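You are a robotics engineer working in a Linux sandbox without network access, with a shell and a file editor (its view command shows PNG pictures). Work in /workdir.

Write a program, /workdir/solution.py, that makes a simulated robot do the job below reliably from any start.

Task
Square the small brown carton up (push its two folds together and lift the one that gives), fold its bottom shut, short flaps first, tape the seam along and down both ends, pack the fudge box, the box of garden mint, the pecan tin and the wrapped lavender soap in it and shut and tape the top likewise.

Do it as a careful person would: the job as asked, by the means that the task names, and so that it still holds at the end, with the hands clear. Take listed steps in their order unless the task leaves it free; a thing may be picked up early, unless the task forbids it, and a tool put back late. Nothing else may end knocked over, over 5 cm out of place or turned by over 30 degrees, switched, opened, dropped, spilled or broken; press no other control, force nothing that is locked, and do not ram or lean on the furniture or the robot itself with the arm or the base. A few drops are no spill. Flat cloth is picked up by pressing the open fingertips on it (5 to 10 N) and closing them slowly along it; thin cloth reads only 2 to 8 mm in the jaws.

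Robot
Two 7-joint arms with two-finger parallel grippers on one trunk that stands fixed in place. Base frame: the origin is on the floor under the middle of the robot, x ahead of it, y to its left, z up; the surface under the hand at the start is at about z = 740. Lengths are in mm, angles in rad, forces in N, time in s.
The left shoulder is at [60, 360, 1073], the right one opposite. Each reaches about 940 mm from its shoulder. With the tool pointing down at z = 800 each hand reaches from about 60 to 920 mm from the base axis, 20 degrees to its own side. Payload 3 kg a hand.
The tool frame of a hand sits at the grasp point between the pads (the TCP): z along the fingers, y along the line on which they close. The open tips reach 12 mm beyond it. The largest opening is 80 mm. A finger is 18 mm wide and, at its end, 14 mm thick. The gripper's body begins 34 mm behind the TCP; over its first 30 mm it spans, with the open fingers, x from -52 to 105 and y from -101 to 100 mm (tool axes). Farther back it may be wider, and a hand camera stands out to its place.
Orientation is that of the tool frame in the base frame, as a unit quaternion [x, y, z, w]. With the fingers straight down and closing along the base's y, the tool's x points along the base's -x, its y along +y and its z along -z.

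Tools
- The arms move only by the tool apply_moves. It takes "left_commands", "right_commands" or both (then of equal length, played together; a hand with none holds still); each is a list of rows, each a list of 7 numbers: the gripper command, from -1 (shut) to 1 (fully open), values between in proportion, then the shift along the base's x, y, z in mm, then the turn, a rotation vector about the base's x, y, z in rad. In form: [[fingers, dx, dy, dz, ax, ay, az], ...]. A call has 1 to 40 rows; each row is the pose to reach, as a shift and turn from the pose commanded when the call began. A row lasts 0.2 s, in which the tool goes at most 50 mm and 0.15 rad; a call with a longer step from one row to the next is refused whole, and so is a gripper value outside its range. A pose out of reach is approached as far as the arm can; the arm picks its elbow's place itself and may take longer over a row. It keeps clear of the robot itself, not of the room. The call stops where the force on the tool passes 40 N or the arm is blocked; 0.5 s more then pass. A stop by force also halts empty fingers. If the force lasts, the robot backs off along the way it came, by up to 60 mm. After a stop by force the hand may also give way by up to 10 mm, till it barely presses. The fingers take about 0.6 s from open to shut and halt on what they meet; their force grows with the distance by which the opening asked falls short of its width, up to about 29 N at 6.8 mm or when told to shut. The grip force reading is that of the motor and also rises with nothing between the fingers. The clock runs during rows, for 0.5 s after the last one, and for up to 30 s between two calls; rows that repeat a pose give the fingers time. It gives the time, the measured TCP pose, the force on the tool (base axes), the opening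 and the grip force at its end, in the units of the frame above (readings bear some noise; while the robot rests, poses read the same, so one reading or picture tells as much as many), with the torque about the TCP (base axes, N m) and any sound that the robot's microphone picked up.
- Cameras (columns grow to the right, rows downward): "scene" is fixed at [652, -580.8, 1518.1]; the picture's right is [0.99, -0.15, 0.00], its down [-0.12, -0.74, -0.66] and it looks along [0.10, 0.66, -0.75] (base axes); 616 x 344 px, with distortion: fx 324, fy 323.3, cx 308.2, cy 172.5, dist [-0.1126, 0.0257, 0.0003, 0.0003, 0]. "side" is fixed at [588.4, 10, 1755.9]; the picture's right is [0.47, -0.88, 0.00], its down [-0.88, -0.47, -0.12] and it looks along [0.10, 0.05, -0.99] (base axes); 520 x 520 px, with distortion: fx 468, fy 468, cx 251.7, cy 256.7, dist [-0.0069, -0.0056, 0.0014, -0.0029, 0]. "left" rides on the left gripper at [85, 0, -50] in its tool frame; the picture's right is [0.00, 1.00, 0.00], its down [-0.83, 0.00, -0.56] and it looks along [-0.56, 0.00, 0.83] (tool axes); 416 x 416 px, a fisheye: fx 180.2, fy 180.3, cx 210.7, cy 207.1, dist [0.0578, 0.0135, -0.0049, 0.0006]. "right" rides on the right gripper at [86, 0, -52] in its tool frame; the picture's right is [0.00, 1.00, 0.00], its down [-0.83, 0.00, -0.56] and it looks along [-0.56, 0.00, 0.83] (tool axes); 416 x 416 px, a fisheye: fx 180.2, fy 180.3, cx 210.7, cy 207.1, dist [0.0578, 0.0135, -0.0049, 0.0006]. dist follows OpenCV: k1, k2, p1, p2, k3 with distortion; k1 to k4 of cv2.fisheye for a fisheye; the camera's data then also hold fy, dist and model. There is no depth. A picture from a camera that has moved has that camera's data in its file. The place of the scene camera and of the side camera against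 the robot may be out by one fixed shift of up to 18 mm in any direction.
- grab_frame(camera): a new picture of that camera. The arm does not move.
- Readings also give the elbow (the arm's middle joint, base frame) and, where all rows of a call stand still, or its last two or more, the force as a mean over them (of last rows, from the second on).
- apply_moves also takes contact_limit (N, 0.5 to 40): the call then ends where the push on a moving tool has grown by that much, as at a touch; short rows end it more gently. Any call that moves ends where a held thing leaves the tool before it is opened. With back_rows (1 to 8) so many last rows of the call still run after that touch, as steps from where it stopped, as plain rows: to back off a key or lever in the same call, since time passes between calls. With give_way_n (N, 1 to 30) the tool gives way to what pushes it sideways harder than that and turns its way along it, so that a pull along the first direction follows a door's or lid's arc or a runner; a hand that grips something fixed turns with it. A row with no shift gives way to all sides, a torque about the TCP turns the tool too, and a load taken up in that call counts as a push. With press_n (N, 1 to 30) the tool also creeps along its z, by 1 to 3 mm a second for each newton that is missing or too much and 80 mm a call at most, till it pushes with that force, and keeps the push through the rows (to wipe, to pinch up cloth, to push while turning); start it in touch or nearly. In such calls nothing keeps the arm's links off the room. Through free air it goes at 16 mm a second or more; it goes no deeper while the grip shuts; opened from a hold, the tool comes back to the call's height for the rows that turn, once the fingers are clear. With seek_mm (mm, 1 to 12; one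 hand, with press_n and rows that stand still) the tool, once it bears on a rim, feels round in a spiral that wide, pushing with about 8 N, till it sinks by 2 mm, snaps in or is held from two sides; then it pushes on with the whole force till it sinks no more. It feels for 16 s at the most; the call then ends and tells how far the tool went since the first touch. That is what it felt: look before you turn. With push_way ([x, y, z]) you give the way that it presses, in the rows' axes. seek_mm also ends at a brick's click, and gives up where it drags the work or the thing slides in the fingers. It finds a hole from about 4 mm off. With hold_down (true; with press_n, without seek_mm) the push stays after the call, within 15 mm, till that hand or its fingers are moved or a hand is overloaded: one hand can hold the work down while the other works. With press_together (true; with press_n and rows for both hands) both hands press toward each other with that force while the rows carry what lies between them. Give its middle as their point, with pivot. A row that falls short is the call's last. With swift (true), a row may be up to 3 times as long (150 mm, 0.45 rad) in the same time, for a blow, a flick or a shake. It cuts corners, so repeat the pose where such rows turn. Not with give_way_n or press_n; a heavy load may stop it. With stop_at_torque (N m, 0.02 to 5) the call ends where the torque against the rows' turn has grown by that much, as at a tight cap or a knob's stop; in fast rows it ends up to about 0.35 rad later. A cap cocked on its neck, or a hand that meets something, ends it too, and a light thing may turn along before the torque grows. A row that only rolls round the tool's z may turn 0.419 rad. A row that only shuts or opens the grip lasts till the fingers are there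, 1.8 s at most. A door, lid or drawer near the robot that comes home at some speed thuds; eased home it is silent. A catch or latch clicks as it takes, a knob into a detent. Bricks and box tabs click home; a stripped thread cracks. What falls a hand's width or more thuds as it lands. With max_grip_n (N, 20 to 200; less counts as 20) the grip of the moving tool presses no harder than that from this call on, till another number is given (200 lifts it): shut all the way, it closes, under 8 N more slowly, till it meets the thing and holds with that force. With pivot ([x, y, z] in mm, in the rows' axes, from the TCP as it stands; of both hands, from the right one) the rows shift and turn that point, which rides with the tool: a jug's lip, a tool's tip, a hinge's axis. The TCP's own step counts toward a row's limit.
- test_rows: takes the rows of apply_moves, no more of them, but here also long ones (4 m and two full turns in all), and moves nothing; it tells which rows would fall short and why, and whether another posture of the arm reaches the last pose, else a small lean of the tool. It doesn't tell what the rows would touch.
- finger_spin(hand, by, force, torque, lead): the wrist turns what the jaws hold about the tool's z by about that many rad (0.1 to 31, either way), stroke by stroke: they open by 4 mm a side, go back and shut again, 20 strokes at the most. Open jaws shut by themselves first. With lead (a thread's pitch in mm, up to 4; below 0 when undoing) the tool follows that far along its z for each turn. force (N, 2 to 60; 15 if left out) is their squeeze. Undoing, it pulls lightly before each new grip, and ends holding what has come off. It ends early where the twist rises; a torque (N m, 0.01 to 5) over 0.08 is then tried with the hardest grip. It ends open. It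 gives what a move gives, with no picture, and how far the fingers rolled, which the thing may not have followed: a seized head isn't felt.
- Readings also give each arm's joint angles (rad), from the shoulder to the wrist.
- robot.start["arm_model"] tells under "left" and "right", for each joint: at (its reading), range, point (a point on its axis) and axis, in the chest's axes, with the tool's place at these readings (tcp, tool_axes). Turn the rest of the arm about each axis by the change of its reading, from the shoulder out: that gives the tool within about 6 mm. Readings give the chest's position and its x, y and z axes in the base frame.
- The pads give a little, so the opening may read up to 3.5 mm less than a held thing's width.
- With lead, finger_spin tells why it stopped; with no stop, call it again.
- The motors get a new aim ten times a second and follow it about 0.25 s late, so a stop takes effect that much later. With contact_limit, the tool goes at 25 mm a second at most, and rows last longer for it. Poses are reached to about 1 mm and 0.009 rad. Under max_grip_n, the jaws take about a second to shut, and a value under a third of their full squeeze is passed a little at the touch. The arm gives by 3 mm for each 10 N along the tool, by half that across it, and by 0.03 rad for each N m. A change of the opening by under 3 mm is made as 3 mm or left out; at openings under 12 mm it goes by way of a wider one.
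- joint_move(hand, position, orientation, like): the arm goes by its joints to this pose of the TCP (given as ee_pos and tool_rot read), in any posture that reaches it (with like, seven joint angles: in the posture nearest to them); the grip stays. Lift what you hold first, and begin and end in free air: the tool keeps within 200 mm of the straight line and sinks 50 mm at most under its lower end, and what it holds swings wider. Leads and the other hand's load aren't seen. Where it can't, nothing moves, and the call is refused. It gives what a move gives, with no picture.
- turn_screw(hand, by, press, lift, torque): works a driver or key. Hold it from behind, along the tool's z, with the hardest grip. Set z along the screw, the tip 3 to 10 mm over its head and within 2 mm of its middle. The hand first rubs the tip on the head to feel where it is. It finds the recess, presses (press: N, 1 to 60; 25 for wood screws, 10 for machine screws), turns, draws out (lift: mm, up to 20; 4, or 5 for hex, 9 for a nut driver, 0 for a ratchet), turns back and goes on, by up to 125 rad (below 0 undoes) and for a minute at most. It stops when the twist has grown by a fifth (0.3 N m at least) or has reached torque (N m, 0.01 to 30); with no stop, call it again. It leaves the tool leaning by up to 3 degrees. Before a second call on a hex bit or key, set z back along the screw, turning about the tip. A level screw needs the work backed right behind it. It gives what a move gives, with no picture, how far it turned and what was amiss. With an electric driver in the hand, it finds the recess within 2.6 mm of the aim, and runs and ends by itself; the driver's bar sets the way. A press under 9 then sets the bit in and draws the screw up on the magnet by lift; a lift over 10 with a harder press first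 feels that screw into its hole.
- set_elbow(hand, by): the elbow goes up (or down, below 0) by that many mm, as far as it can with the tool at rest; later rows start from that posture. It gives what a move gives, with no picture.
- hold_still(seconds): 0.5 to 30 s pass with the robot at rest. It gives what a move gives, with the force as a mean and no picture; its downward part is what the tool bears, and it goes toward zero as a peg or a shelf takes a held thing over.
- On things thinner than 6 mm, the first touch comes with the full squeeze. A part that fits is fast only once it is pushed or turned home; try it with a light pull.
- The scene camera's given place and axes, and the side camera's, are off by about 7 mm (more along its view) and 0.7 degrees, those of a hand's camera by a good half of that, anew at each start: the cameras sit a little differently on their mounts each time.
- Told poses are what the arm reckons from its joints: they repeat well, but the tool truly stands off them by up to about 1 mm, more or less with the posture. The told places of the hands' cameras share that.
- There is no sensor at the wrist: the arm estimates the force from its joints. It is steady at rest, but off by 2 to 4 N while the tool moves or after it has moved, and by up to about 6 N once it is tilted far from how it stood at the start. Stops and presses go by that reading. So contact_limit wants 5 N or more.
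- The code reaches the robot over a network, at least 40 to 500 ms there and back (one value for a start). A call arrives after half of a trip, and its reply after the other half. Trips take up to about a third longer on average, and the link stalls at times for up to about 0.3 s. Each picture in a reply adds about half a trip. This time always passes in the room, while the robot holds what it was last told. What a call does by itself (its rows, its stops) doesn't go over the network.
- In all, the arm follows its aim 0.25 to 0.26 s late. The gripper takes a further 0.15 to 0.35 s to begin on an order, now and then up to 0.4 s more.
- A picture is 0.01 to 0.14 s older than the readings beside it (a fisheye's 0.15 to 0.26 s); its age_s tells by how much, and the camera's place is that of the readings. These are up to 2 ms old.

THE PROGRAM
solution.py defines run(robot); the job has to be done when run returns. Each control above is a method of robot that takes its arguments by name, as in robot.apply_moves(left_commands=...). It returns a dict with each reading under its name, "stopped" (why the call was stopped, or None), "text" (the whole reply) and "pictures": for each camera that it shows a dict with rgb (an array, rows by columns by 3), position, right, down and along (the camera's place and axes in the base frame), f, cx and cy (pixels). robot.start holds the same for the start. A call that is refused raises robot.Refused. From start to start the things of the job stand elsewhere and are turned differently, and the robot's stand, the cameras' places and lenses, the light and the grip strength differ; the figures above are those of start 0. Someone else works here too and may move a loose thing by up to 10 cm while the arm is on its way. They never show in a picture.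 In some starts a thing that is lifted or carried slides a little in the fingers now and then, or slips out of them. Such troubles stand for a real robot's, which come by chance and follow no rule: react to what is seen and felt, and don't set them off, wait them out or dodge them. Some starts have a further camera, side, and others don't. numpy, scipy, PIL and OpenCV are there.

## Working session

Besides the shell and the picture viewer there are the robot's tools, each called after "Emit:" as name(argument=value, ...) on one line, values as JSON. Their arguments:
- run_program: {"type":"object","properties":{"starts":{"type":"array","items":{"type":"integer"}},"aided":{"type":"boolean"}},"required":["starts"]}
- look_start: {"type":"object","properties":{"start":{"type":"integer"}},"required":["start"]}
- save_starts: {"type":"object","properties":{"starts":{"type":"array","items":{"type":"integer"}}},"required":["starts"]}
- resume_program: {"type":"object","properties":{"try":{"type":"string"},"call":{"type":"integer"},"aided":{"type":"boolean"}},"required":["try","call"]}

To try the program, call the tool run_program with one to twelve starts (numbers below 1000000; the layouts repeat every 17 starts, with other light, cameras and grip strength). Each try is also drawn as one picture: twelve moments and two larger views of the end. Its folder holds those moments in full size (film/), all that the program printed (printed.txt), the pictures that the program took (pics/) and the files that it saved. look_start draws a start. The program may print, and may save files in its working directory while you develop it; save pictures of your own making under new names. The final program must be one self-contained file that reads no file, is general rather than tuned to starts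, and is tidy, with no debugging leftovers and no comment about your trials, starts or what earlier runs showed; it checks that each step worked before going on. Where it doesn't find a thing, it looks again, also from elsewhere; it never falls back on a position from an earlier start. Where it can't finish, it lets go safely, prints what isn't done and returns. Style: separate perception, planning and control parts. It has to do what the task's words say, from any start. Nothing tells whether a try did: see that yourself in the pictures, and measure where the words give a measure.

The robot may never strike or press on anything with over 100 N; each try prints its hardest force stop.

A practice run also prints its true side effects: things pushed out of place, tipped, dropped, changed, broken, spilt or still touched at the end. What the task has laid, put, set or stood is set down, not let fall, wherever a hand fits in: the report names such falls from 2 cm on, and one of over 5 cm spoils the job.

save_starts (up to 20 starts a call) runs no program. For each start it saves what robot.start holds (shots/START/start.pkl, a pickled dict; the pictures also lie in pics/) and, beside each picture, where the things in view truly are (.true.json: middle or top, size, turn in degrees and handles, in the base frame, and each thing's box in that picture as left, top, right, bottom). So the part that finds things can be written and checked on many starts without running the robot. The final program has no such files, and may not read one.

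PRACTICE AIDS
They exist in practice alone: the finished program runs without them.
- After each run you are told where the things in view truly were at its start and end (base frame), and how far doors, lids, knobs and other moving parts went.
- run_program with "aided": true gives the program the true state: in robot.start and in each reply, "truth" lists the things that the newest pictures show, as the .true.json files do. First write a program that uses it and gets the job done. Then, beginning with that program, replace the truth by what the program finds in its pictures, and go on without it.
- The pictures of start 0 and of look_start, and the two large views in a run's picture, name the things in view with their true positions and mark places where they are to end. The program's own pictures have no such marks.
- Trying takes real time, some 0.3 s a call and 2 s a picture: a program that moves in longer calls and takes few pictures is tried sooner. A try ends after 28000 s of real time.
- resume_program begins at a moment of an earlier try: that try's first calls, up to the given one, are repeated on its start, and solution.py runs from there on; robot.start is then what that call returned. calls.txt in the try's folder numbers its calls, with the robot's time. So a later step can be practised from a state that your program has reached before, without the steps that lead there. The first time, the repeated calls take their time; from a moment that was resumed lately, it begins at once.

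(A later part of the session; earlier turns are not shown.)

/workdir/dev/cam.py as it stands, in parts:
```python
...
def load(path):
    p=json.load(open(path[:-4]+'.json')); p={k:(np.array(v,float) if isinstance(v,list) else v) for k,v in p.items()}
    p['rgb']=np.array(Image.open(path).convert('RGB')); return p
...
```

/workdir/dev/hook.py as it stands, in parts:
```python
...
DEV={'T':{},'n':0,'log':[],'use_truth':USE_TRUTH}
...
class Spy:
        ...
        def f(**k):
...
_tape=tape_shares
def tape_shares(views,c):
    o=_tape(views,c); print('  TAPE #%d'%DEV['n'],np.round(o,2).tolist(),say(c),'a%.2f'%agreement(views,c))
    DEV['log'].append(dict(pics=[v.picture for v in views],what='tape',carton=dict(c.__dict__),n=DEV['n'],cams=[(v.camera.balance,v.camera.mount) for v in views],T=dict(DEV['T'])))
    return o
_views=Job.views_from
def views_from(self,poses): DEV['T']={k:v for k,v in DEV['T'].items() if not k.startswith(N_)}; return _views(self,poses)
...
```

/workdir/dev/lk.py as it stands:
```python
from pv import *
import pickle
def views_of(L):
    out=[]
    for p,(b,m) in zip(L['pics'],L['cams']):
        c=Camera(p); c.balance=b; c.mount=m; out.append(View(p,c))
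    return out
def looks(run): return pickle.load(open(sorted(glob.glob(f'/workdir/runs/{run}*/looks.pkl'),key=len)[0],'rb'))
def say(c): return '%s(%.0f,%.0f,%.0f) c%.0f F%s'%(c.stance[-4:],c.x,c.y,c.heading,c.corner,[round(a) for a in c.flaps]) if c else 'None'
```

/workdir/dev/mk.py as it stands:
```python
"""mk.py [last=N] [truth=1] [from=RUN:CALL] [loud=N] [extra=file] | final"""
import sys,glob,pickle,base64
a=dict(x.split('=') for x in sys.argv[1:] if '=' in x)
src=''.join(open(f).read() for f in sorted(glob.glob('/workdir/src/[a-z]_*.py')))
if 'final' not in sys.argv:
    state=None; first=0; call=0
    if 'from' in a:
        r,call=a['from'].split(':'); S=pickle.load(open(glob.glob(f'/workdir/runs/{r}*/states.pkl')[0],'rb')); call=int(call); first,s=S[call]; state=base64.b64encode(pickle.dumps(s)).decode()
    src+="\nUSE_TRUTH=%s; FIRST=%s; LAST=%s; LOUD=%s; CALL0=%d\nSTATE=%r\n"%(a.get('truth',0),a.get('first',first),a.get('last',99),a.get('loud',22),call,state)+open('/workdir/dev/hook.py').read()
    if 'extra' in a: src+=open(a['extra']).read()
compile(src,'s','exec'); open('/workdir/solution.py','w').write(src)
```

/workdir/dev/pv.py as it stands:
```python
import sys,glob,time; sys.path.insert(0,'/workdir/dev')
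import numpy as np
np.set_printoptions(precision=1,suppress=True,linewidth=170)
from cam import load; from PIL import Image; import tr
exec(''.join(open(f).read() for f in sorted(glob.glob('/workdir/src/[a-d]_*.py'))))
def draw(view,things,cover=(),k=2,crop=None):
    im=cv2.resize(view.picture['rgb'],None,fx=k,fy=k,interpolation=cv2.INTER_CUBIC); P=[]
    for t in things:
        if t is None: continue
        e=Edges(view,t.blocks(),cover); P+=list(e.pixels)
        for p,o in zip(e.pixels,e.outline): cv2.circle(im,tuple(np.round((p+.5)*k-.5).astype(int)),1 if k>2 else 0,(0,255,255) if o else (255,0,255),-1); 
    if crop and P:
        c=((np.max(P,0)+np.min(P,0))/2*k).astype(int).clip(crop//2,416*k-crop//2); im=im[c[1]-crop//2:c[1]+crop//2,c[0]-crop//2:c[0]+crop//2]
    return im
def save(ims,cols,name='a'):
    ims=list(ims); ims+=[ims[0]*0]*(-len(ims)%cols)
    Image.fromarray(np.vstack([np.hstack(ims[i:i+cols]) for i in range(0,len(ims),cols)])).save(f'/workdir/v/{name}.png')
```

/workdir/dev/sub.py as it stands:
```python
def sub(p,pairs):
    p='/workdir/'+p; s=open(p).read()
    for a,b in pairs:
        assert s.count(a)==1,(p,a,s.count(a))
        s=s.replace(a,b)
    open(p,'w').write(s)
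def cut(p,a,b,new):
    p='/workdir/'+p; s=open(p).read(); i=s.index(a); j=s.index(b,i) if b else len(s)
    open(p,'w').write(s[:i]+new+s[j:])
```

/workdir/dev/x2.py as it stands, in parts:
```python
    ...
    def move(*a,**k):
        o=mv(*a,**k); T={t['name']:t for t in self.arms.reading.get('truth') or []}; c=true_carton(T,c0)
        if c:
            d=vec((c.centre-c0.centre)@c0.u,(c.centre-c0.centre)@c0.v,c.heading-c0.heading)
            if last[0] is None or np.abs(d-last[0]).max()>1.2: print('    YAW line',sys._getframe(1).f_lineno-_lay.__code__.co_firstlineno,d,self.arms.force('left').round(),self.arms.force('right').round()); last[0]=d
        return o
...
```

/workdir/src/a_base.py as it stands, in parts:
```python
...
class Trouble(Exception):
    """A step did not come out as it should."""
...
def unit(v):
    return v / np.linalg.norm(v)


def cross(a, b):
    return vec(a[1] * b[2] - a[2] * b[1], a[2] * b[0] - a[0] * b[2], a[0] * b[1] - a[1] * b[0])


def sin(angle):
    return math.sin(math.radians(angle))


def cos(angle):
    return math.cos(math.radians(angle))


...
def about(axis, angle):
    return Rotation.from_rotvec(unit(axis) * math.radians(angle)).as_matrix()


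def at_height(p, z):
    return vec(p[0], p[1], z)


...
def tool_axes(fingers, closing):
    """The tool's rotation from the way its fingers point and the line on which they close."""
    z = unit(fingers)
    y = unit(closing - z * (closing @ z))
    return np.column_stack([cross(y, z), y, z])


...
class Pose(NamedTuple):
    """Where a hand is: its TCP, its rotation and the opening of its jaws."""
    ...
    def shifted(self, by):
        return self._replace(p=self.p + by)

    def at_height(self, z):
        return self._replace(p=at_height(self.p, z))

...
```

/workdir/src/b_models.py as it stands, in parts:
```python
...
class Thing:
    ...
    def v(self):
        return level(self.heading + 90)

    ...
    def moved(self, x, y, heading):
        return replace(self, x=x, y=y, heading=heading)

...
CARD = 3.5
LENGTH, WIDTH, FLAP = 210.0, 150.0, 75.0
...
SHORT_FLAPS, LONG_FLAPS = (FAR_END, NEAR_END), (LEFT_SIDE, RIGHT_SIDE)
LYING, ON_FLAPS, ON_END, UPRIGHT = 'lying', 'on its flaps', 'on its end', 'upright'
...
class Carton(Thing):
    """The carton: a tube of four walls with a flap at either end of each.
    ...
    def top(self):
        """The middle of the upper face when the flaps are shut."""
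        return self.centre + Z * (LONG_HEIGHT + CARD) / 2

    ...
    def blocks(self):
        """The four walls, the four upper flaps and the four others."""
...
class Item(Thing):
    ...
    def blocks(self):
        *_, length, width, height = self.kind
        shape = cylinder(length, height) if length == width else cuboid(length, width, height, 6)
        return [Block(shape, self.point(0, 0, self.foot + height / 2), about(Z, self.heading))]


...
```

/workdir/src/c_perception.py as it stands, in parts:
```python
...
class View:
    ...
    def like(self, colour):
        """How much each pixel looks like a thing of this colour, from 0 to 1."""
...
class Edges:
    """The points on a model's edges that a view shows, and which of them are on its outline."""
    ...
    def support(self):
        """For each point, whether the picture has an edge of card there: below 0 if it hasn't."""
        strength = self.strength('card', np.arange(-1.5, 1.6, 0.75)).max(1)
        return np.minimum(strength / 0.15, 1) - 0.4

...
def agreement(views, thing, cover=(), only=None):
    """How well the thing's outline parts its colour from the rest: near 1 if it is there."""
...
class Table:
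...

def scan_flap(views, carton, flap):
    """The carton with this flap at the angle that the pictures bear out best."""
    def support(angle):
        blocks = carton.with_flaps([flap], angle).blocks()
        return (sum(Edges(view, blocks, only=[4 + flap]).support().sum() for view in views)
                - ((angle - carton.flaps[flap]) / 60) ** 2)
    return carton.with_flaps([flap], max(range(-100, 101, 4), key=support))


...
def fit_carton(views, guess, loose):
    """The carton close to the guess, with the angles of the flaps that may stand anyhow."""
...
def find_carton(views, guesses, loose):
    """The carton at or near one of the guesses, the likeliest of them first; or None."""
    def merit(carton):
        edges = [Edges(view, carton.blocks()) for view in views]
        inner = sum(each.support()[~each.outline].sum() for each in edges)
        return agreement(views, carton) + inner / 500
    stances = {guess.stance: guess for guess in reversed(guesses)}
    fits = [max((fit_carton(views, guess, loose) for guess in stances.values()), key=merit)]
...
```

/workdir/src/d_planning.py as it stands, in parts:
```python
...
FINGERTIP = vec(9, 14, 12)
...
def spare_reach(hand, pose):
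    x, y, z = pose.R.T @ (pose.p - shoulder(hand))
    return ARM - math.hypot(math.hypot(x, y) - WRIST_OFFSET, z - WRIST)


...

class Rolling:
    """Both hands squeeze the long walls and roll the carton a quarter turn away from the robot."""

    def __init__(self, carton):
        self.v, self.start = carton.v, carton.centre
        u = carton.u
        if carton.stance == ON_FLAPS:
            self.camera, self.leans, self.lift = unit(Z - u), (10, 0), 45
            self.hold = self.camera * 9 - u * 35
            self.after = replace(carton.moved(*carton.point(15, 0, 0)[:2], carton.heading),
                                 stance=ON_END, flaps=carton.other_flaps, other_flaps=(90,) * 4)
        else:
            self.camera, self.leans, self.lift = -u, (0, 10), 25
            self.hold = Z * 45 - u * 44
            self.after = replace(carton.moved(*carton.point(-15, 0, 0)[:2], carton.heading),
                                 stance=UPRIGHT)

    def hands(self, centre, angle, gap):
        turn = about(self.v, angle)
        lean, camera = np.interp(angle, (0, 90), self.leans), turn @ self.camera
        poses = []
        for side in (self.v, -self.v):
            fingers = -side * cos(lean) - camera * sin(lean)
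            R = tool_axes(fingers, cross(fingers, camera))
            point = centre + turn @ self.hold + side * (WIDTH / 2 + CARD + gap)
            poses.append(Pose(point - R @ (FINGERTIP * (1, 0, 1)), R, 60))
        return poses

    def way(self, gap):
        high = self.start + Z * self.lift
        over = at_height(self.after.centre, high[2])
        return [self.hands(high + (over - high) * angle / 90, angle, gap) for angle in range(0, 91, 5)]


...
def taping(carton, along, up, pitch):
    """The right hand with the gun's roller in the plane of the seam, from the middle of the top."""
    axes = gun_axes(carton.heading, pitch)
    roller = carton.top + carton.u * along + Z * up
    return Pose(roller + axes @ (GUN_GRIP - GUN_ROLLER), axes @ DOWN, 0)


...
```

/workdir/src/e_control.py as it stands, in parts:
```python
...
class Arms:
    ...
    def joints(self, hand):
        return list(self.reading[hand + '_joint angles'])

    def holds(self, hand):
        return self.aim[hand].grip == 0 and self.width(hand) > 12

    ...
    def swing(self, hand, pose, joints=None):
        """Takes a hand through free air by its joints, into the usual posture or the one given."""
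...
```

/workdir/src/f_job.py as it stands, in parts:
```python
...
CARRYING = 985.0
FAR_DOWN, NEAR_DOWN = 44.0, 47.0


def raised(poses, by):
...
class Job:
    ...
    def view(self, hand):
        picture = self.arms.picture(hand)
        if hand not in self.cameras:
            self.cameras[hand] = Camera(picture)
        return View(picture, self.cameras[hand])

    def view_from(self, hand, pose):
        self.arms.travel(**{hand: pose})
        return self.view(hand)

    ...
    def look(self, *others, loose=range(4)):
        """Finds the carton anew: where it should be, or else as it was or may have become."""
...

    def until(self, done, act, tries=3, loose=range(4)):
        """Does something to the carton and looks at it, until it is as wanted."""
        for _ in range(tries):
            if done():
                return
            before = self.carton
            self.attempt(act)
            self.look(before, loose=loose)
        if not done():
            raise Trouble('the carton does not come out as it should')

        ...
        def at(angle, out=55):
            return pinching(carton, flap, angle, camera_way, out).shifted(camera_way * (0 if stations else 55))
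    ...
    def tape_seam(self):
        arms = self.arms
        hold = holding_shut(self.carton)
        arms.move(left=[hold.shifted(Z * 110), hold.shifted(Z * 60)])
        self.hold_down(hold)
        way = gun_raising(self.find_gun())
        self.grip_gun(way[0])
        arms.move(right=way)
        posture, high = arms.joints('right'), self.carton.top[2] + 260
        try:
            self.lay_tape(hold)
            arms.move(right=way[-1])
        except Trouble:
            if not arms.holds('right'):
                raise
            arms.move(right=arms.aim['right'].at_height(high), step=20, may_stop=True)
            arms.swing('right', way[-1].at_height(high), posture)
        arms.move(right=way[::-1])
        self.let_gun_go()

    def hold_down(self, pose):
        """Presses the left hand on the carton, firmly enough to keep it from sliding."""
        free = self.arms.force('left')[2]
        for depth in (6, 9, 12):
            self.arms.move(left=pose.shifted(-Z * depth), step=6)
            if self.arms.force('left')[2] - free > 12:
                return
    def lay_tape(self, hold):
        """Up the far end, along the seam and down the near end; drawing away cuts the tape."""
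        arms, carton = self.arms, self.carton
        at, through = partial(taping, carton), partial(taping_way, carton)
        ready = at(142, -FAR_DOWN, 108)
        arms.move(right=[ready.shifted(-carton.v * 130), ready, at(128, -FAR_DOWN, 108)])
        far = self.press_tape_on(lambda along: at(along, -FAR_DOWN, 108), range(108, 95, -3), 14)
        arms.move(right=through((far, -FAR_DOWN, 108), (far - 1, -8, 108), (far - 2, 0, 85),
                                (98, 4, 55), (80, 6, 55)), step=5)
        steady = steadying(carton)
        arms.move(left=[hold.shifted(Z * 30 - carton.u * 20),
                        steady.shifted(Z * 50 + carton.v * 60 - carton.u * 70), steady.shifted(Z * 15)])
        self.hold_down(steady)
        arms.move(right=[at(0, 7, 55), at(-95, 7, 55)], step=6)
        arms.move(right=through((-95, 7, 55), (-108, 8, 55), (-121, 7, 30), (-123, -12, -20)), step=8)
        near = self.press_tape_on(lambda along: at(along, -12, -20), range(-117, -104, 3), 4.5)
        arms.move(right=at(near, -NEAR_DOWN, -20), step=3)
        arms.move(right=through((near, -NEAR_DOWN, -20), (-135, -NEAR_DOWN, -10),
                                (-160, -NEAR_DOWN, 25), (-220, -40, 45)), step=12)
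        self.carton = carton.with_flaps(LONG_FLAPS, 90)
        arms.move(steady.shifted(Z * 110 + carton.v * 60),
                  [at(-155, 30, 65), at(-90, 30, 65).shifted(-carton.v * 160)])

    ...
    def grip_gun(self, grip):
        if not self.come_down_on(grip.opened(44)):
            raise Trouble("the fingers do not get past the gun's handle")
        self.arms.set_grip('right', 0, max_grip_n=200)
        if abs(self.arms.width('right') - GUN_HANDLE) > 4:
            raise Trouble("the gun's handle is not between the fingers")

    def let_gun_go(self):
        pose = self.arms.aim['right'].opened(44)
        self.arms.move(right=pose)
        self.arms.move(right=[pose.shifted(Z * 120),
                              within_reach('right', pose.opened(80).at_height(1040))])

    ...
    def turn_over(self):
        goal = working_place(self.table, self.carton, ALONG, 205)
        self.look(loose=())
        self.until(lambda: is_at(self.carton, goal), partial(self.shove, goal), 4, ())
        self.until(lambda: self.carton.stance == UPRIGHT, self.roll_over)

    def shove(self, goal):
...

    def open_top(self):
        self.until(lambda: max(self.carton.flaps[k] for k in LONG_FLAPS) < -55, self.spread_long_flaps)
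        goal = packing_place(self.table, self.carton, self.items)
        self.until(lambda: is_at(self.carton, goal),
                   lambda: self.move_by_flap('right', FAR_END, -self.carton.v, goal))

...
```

```bash
cd /workdir/dev; cat > p.py <<'E'
from sub import *
cut('src/d_planning.py','class Rolling:','    def way(self, gap):','''class Rolling:
    """Both hands squeeze the long walls and roll the carton a quarter turn away from the robot.
    Where the left arm would be stretched, they also turn it so that the left wrist comes nearer."""

    def __init__(self, carton):
        self.v, self.start, self.yaw = carton.v, carton.centre, 0
        u = carton.u
        if carton.stance == ON_FLAPS:
            self.camera, self.leans, self.lift = unit(Z - u), (10, 0), 45
            self.hold = self.camera * 9 - u * 35
            after = replace(carton.moved(*carton.point(15, 0, 0)[:2], carton.heading),
                            stance=ON_END, flaps=carton.other_flaps, other_flaps=(90,) * 4)
        else:
            self.camera, self.leans, self.lift = -u, (0, 10), 25
            self.hold = Z * 45 - u * 44
            after = replace(carton.moved(*carton.point(-15, 0, 0)[:2], carton.heading),
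                            stance=UPRIGHT)
        spare = spare_reach('left', self.hands(after.centre, 90, 20)[0])
        self.yaw = float(np.clip((45 - spare) / 5, 0, 15))
        self.after = replace(after, heading=after.heading + self.yaw)

    def hands(self, centre, angle, gap):
        turn = about(Z, self.yaw * angle / 90) @ about(self.v, angle)
        lean, camera = np.interp(angle, (0, 90), self.leans), turn @ self.camera
        poses = []
        for side in (turn @ self.v, -turn @ self.v):
            fingers = -side * cos(lean) - camera * sin(lean)
            R = tool_axes(fingers, cross(fingers, camera))
            point = centre + turn @ self.hold + side * (WIDTH / 2 + CARD + gap)
            poses.append(Pose(point - R @ (FINGERTIP * (1, 0, 1)), R, 60))
        return poses

''')
sub('src/f_job.py',[
('''    def until(self, done, act, tries=3, loose=range(4)):
        """Does something to the carton and looks at it, until it is as wanted."""
''','''    def until(self, done, act, tries=3, loose=range(4), outcomes=()):
        """Does something to the carton and looks at it, until it is as wanted."""
'''),
('self.look(before, loose=loose)','self.look(before, *outcomes, loose=loose)'),
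('''        self.until(lambda: self.carton.stance == UPRIGHT, self.roll_over)
''','''        on_end = Rolling(self.carton).after
        self.until(lambda: self.carton.stance == UPRIGHT, self.roll_over, loose=(),
                   outcomes=(on_end, Rolling(on_end).after))
'''),
('''    def open_top(self):
''','''    def open_top(self):
        self.look()
'''),
('''        self.grip_gun(way[0])
        arms.move(right=way)
        posture, high = arms.joints('right'), self.carton.top[2] + 260
        try:
            self.lay_tape(hold)
            arms.move(right=way[-1])
        except Trouble:
            if not arms.holds('right'):
                raise
            arms.move(right=arms.aim['right'].at_height(high), step=20, may_stop=True)
            arms.swing('right', way[-1].at_height(high), posture)
        arms.move(right=way[::-1])
        self.let_gun_go()
''','''        self.grip_gun(way[0])
        gripped = self.view('right')
        arms.move(right=way)
        posture, high = arms.joints('right'), self.carton.top[2] + 260
        try:
            for pose in (way[-1], taping(self.carton, *TAPING_READY).shifted(-self.carton.v * 130)):
                if handle_has_slid(gripped, self.view_from('right', pose)):
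                    raise Trouble('the tape gun has slid in the fingers')
            self.lay_tape(hold)
            arms.move(right=way[-1])
        except Trouble:
            if arms.holds('right'):
                arms.move(right=arms.aim['right'].at_height(high), step=20, may_stop=True)
                arms.swing('right', way[-1].at_height(high), posture)
            raise
        finally:
            if arms.holds('right'):
                arms.move(right=way[::-1])
                self.let_gun_go()
'''),
('''        ready = at(142, -FAR_DOWN, 108)
        arms.move(right=[ready.shifted(-carton.v * 130), ready, at(128, -FAR_DOWN, 108)])
''','''        arms.move(right=[at(*TAPING_READY), at(128, -FAR_DOWN, 108)])
'''),
('''FAR_DOWN, NEAR_DOWN = 44.0, 47.0
''','''FAR_DOWN, NEAR_DOWN = 44.0, 47.0
TAPING_READY = (142, -FAR_DOWN, 108)
'''),
])
sub('src/c_perception.py',[('def scan_flap(','''def handle_has_slid(before, now):
    """Whether the gun's handle lies otherwise in two pictures of the hand that holds it."""
    old, new = (view.like('blue')[10:300, 145:280] > 0.5 for view in (before, now))
    return (old ^ new).sum() > 0.13 * old.sum()


def scan_flap(''')])
E
python p.py; cat > t.py <<'E'
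from lk import *
for s in (34,35,46):
    L=[l for l in looks('091_start%d'%s) if 'guesses' in l and l['n']>130]
    for l in L:
        V=views_of(l); t=Carton(**l['truth'])
        g=[Carton(**d) for d in l['guesses']]
        base=replace(t,stance=ON_FLAPS,flaps=(95,95,90,90),other_flaps=(0,0,0,0),corner=88,x=t.x-5)
        e=Rolling(base).after; u=Rolling(e).after
        e=replace(e,heading=base.heading); u=replace(u,heading=base.heading)
        out=[]
        for G in (base,e,u):
            c=fit_carton(V,G,()); ed=[Edges(v,c.blocks()) for v in V]
            out.append('%.2f%+.2f'%(agreement(V,c),sum(x.support()[~x.outline].sum() for x in ed)/500))
        print(s,l['n'],say(t),'|',say(find_carton(V,[e,base,u],())),out)
E
python t.py
```

```text
34 144 ight(687,-107,-19) c92 F[0, 0, 1, 0] | ight(687,-106,-19) c93 F[0, 1, 2, 0] ['0.80+0.03', '0.33+0.00', '0.84+0.15']
34 161 laps(697,-102,-20) c88 F[90, 90, 90, 90] | ight(697,-103,-19) c88 F[0, 1, -1, 0] ['0.71+0.02', '0.31-0.02', '0.76+0.02']
34 178 ight(705,-105,-22) c93 F[1, 0, 1, 0] | ight(706,-105,-22) c93 F[0, 1, 2, -1] ['0.82+0.03', '0.30+0.00', '0.88+0.14']
35 142 ight(688,-166,-18) c93 F[0, 0, 1, 0] | ight(688,-166,-18) c93 F[3, 1, 1, -1] ['0.76+0.04', '0.30-0.00', '0.80+0.16']
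35 158 laps(704,-162,-20) c87 F[90, 90, 90, 90] | laps(705,-163,-20) c87 F[95, 95, 89, 90] ['0.79+0.03', '0.32-0.02', '0.76+0.04']
35 173  end(718,-173,-23) c88 F[1, 1, 1, 0] |  end(718,-174,-23) c91 F[0, 0, 0, 0] ['0.23-0.02', '0.69+0.09', '0.23-0.01']
35 176  end(718,-173,-23) c88 F[1, 1, 1, 0] |  end(717,-177,-24) c91 F[0, 0, 0, 0] ['0.44+0.04', '0.70+0.14', '0.45+0.06']
35 179  end(718,-173,-23) c88 F[1, 1, 1, 0] |  end(717,-172,-23) c92 F[1, 0, 0, 0] ['0.26+0.01', '0.60+0.04', '0.34-0.00']
46 146 ight(694,-160,-17) c92 F[0, 0, 1, 0] | ight(694,-161,-17) c93 F[0, 0, 1, 1] ['0.78+0.02', '0.32-0.01', '0.86+0.17']
46 163 laps(708,-152,-15) c87 F[90, 90, 90, 90] | ight(709,-154,-15) c87 F[0, 1, -1, -1] ['0.70+0.03', '0.36-0.01', '0.79+0.05']
46 179 ight(717,-168,-16) c92 F[1, 0, 1, 1] | ight(717,-167,-16) c93 F[3, 0, 1, 0] ['0.77+0.03', '0.34+0.00', '0.85+0.14']
```

```bash
cd /workdir/dev; cat > t.py <<'E'
from lk import *
import os
for d in sorted(glob.glob('/workdir/runs/0[89]*/looks.pkl')):
    LL=pickle.load(open(d,'rb')); out=[]; seen=False; taped=False
    for l in LL:
        if l.get('what')=='tape': taped=True
        if 'guesses' not in l or not l['truth'] or not taped: continue
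        t=Carton(**l['truth'])
        bottom_up=t.stance==ON_FLAPS and min(t.flaps)>85; opened=t.stance==UPRIGHT and max(map(abs,t.flaps))<10
        if not(bottom_up or opened): continue
        V=views_of(l)
        b=replace(t,stance=ON_FLAPS,flaps=(95,95,90,90),other_flaps=(0,0,0,0)); u=replace(t,stance=UPRIGHT,flaps=(0,0,0,0),other_flaps=(90,)*4)
        m=[]
        for G in (b,u):
            c=fit_carton(V,G,()); ed=[Edges(v,c.blocks()) for v in V]
            m.append(agreement(V,c)+sum(x.support()[~x.outline].sum() for x in ed)/500)
            if G is b: ts=tape_shares(V,c)[0]
        out.append('%s d%+.2f t%.2f'%('B' if bottom_up else 'U',m[1]-m[0],ts))
    if out: print(d.split('/')[-2],out)
E
python t.py
```

```text
082_start1 ['B d+0.03 t1.00', 'U d+0.14 t0.15']
082_start10 ['B d+0.03 t0.85', 'U d+0.16 t0.15']
082_start12 ['B d+0.08 t0.90', 'U d+0.21 t0.10']
082_start14 ['B d+0.08 t1.00', 'B d+0.04 t1.00', 'B d+0.05 t0.95', 'B d+0.09 t0.95', 'U d+0.10 t0.10', 'U d+0.13 t0.05']
082_start5 ['B d+0.05 t1.00', 'U d+0.12 t0.10']
085_start18 ['B d+0.07 t1.00']
085_start19 ['B d+0.00 t1.00', 'B d-0.03 t1.00']
085_start21 ['B d+0.03 t1.00']
085_start22 ['B d-0.01 t0.90']
085_start27 ['B d+0.06 t1.00']
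085_start30 ['B d+0.05 t1.00']
091_start34 ['B d+0.05 t1.00', 'U d+0.15 t0.15', 'B d+0.05 t1.00', 'U d+0.18 t0.10']
091_start35 ['B d+0.01 t0.85', 'U d+0.15 t0.15', 'B d-0.01 t0.90']
091_start44 ['B d+0.01 t1.00', 'U d+0.18 t0.15']
091_start45 ['B d+0.07 t1.00', 'U d+0.13 t0.10']
091_start46 ['B d+0.08 t1.00', 'U d+0.23 t0.20', 'B d+0.10 t1.00', 'U d+0.19 t0.20']
091_start47 ['B d+0.02 t1.00', 'U d+0.17 t0.10']
091_start48 ['B d+0.04 t1.00', 'U d+0.12 t0.20']
091_start50 ['B d+0.03 t1.00', 'U d+0.18 t0.20']
```

```bash
cd /workdir/dev; cat > p.py <<'E'
from sub import *
sub('src/c_perception.py',[('''        return agreement(views, carton) + inner / 500
''','''        shut = min(carton.flaps[k] for k in LONG_FLAPS) > 80 and not loose
        tape = tape_shares(views, carton)[0] - 0.3 if shut else 0
        return agreement(views, carton) + inner / 500 + 0.4 * tape
''')])
sub('dev/hook.py',[('''    o=_tape(views,c); print(''','''    if sys._getframe(1).f_code.co_name=='merit': return _tape(views,c)
    o=_tape(views,c); print('''),
('''_views=Job.views_from''','''_slid=handle_has_slid
def handle_has_slid(a,b):
    o,n=(v.like('blue')[10:300,145:280]>.5 for v in (a,b)); fr=[np.flatnonzero(v.like('blue')[:350,203:223].mean(1)>.5) for v in (a,b)]
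    print('  HANDLE #%d %.3f'%(DEV['n'],(o^n).sum()/max(1,o.sum())),o.sum(),[int(f[-1]) if len(f) else 0 for f in fr]); return _slid(a,b)
_views=Job.views_from''')])
E
python p.py; cd ..; python dev/mk.py
```

```text
(no output)
```

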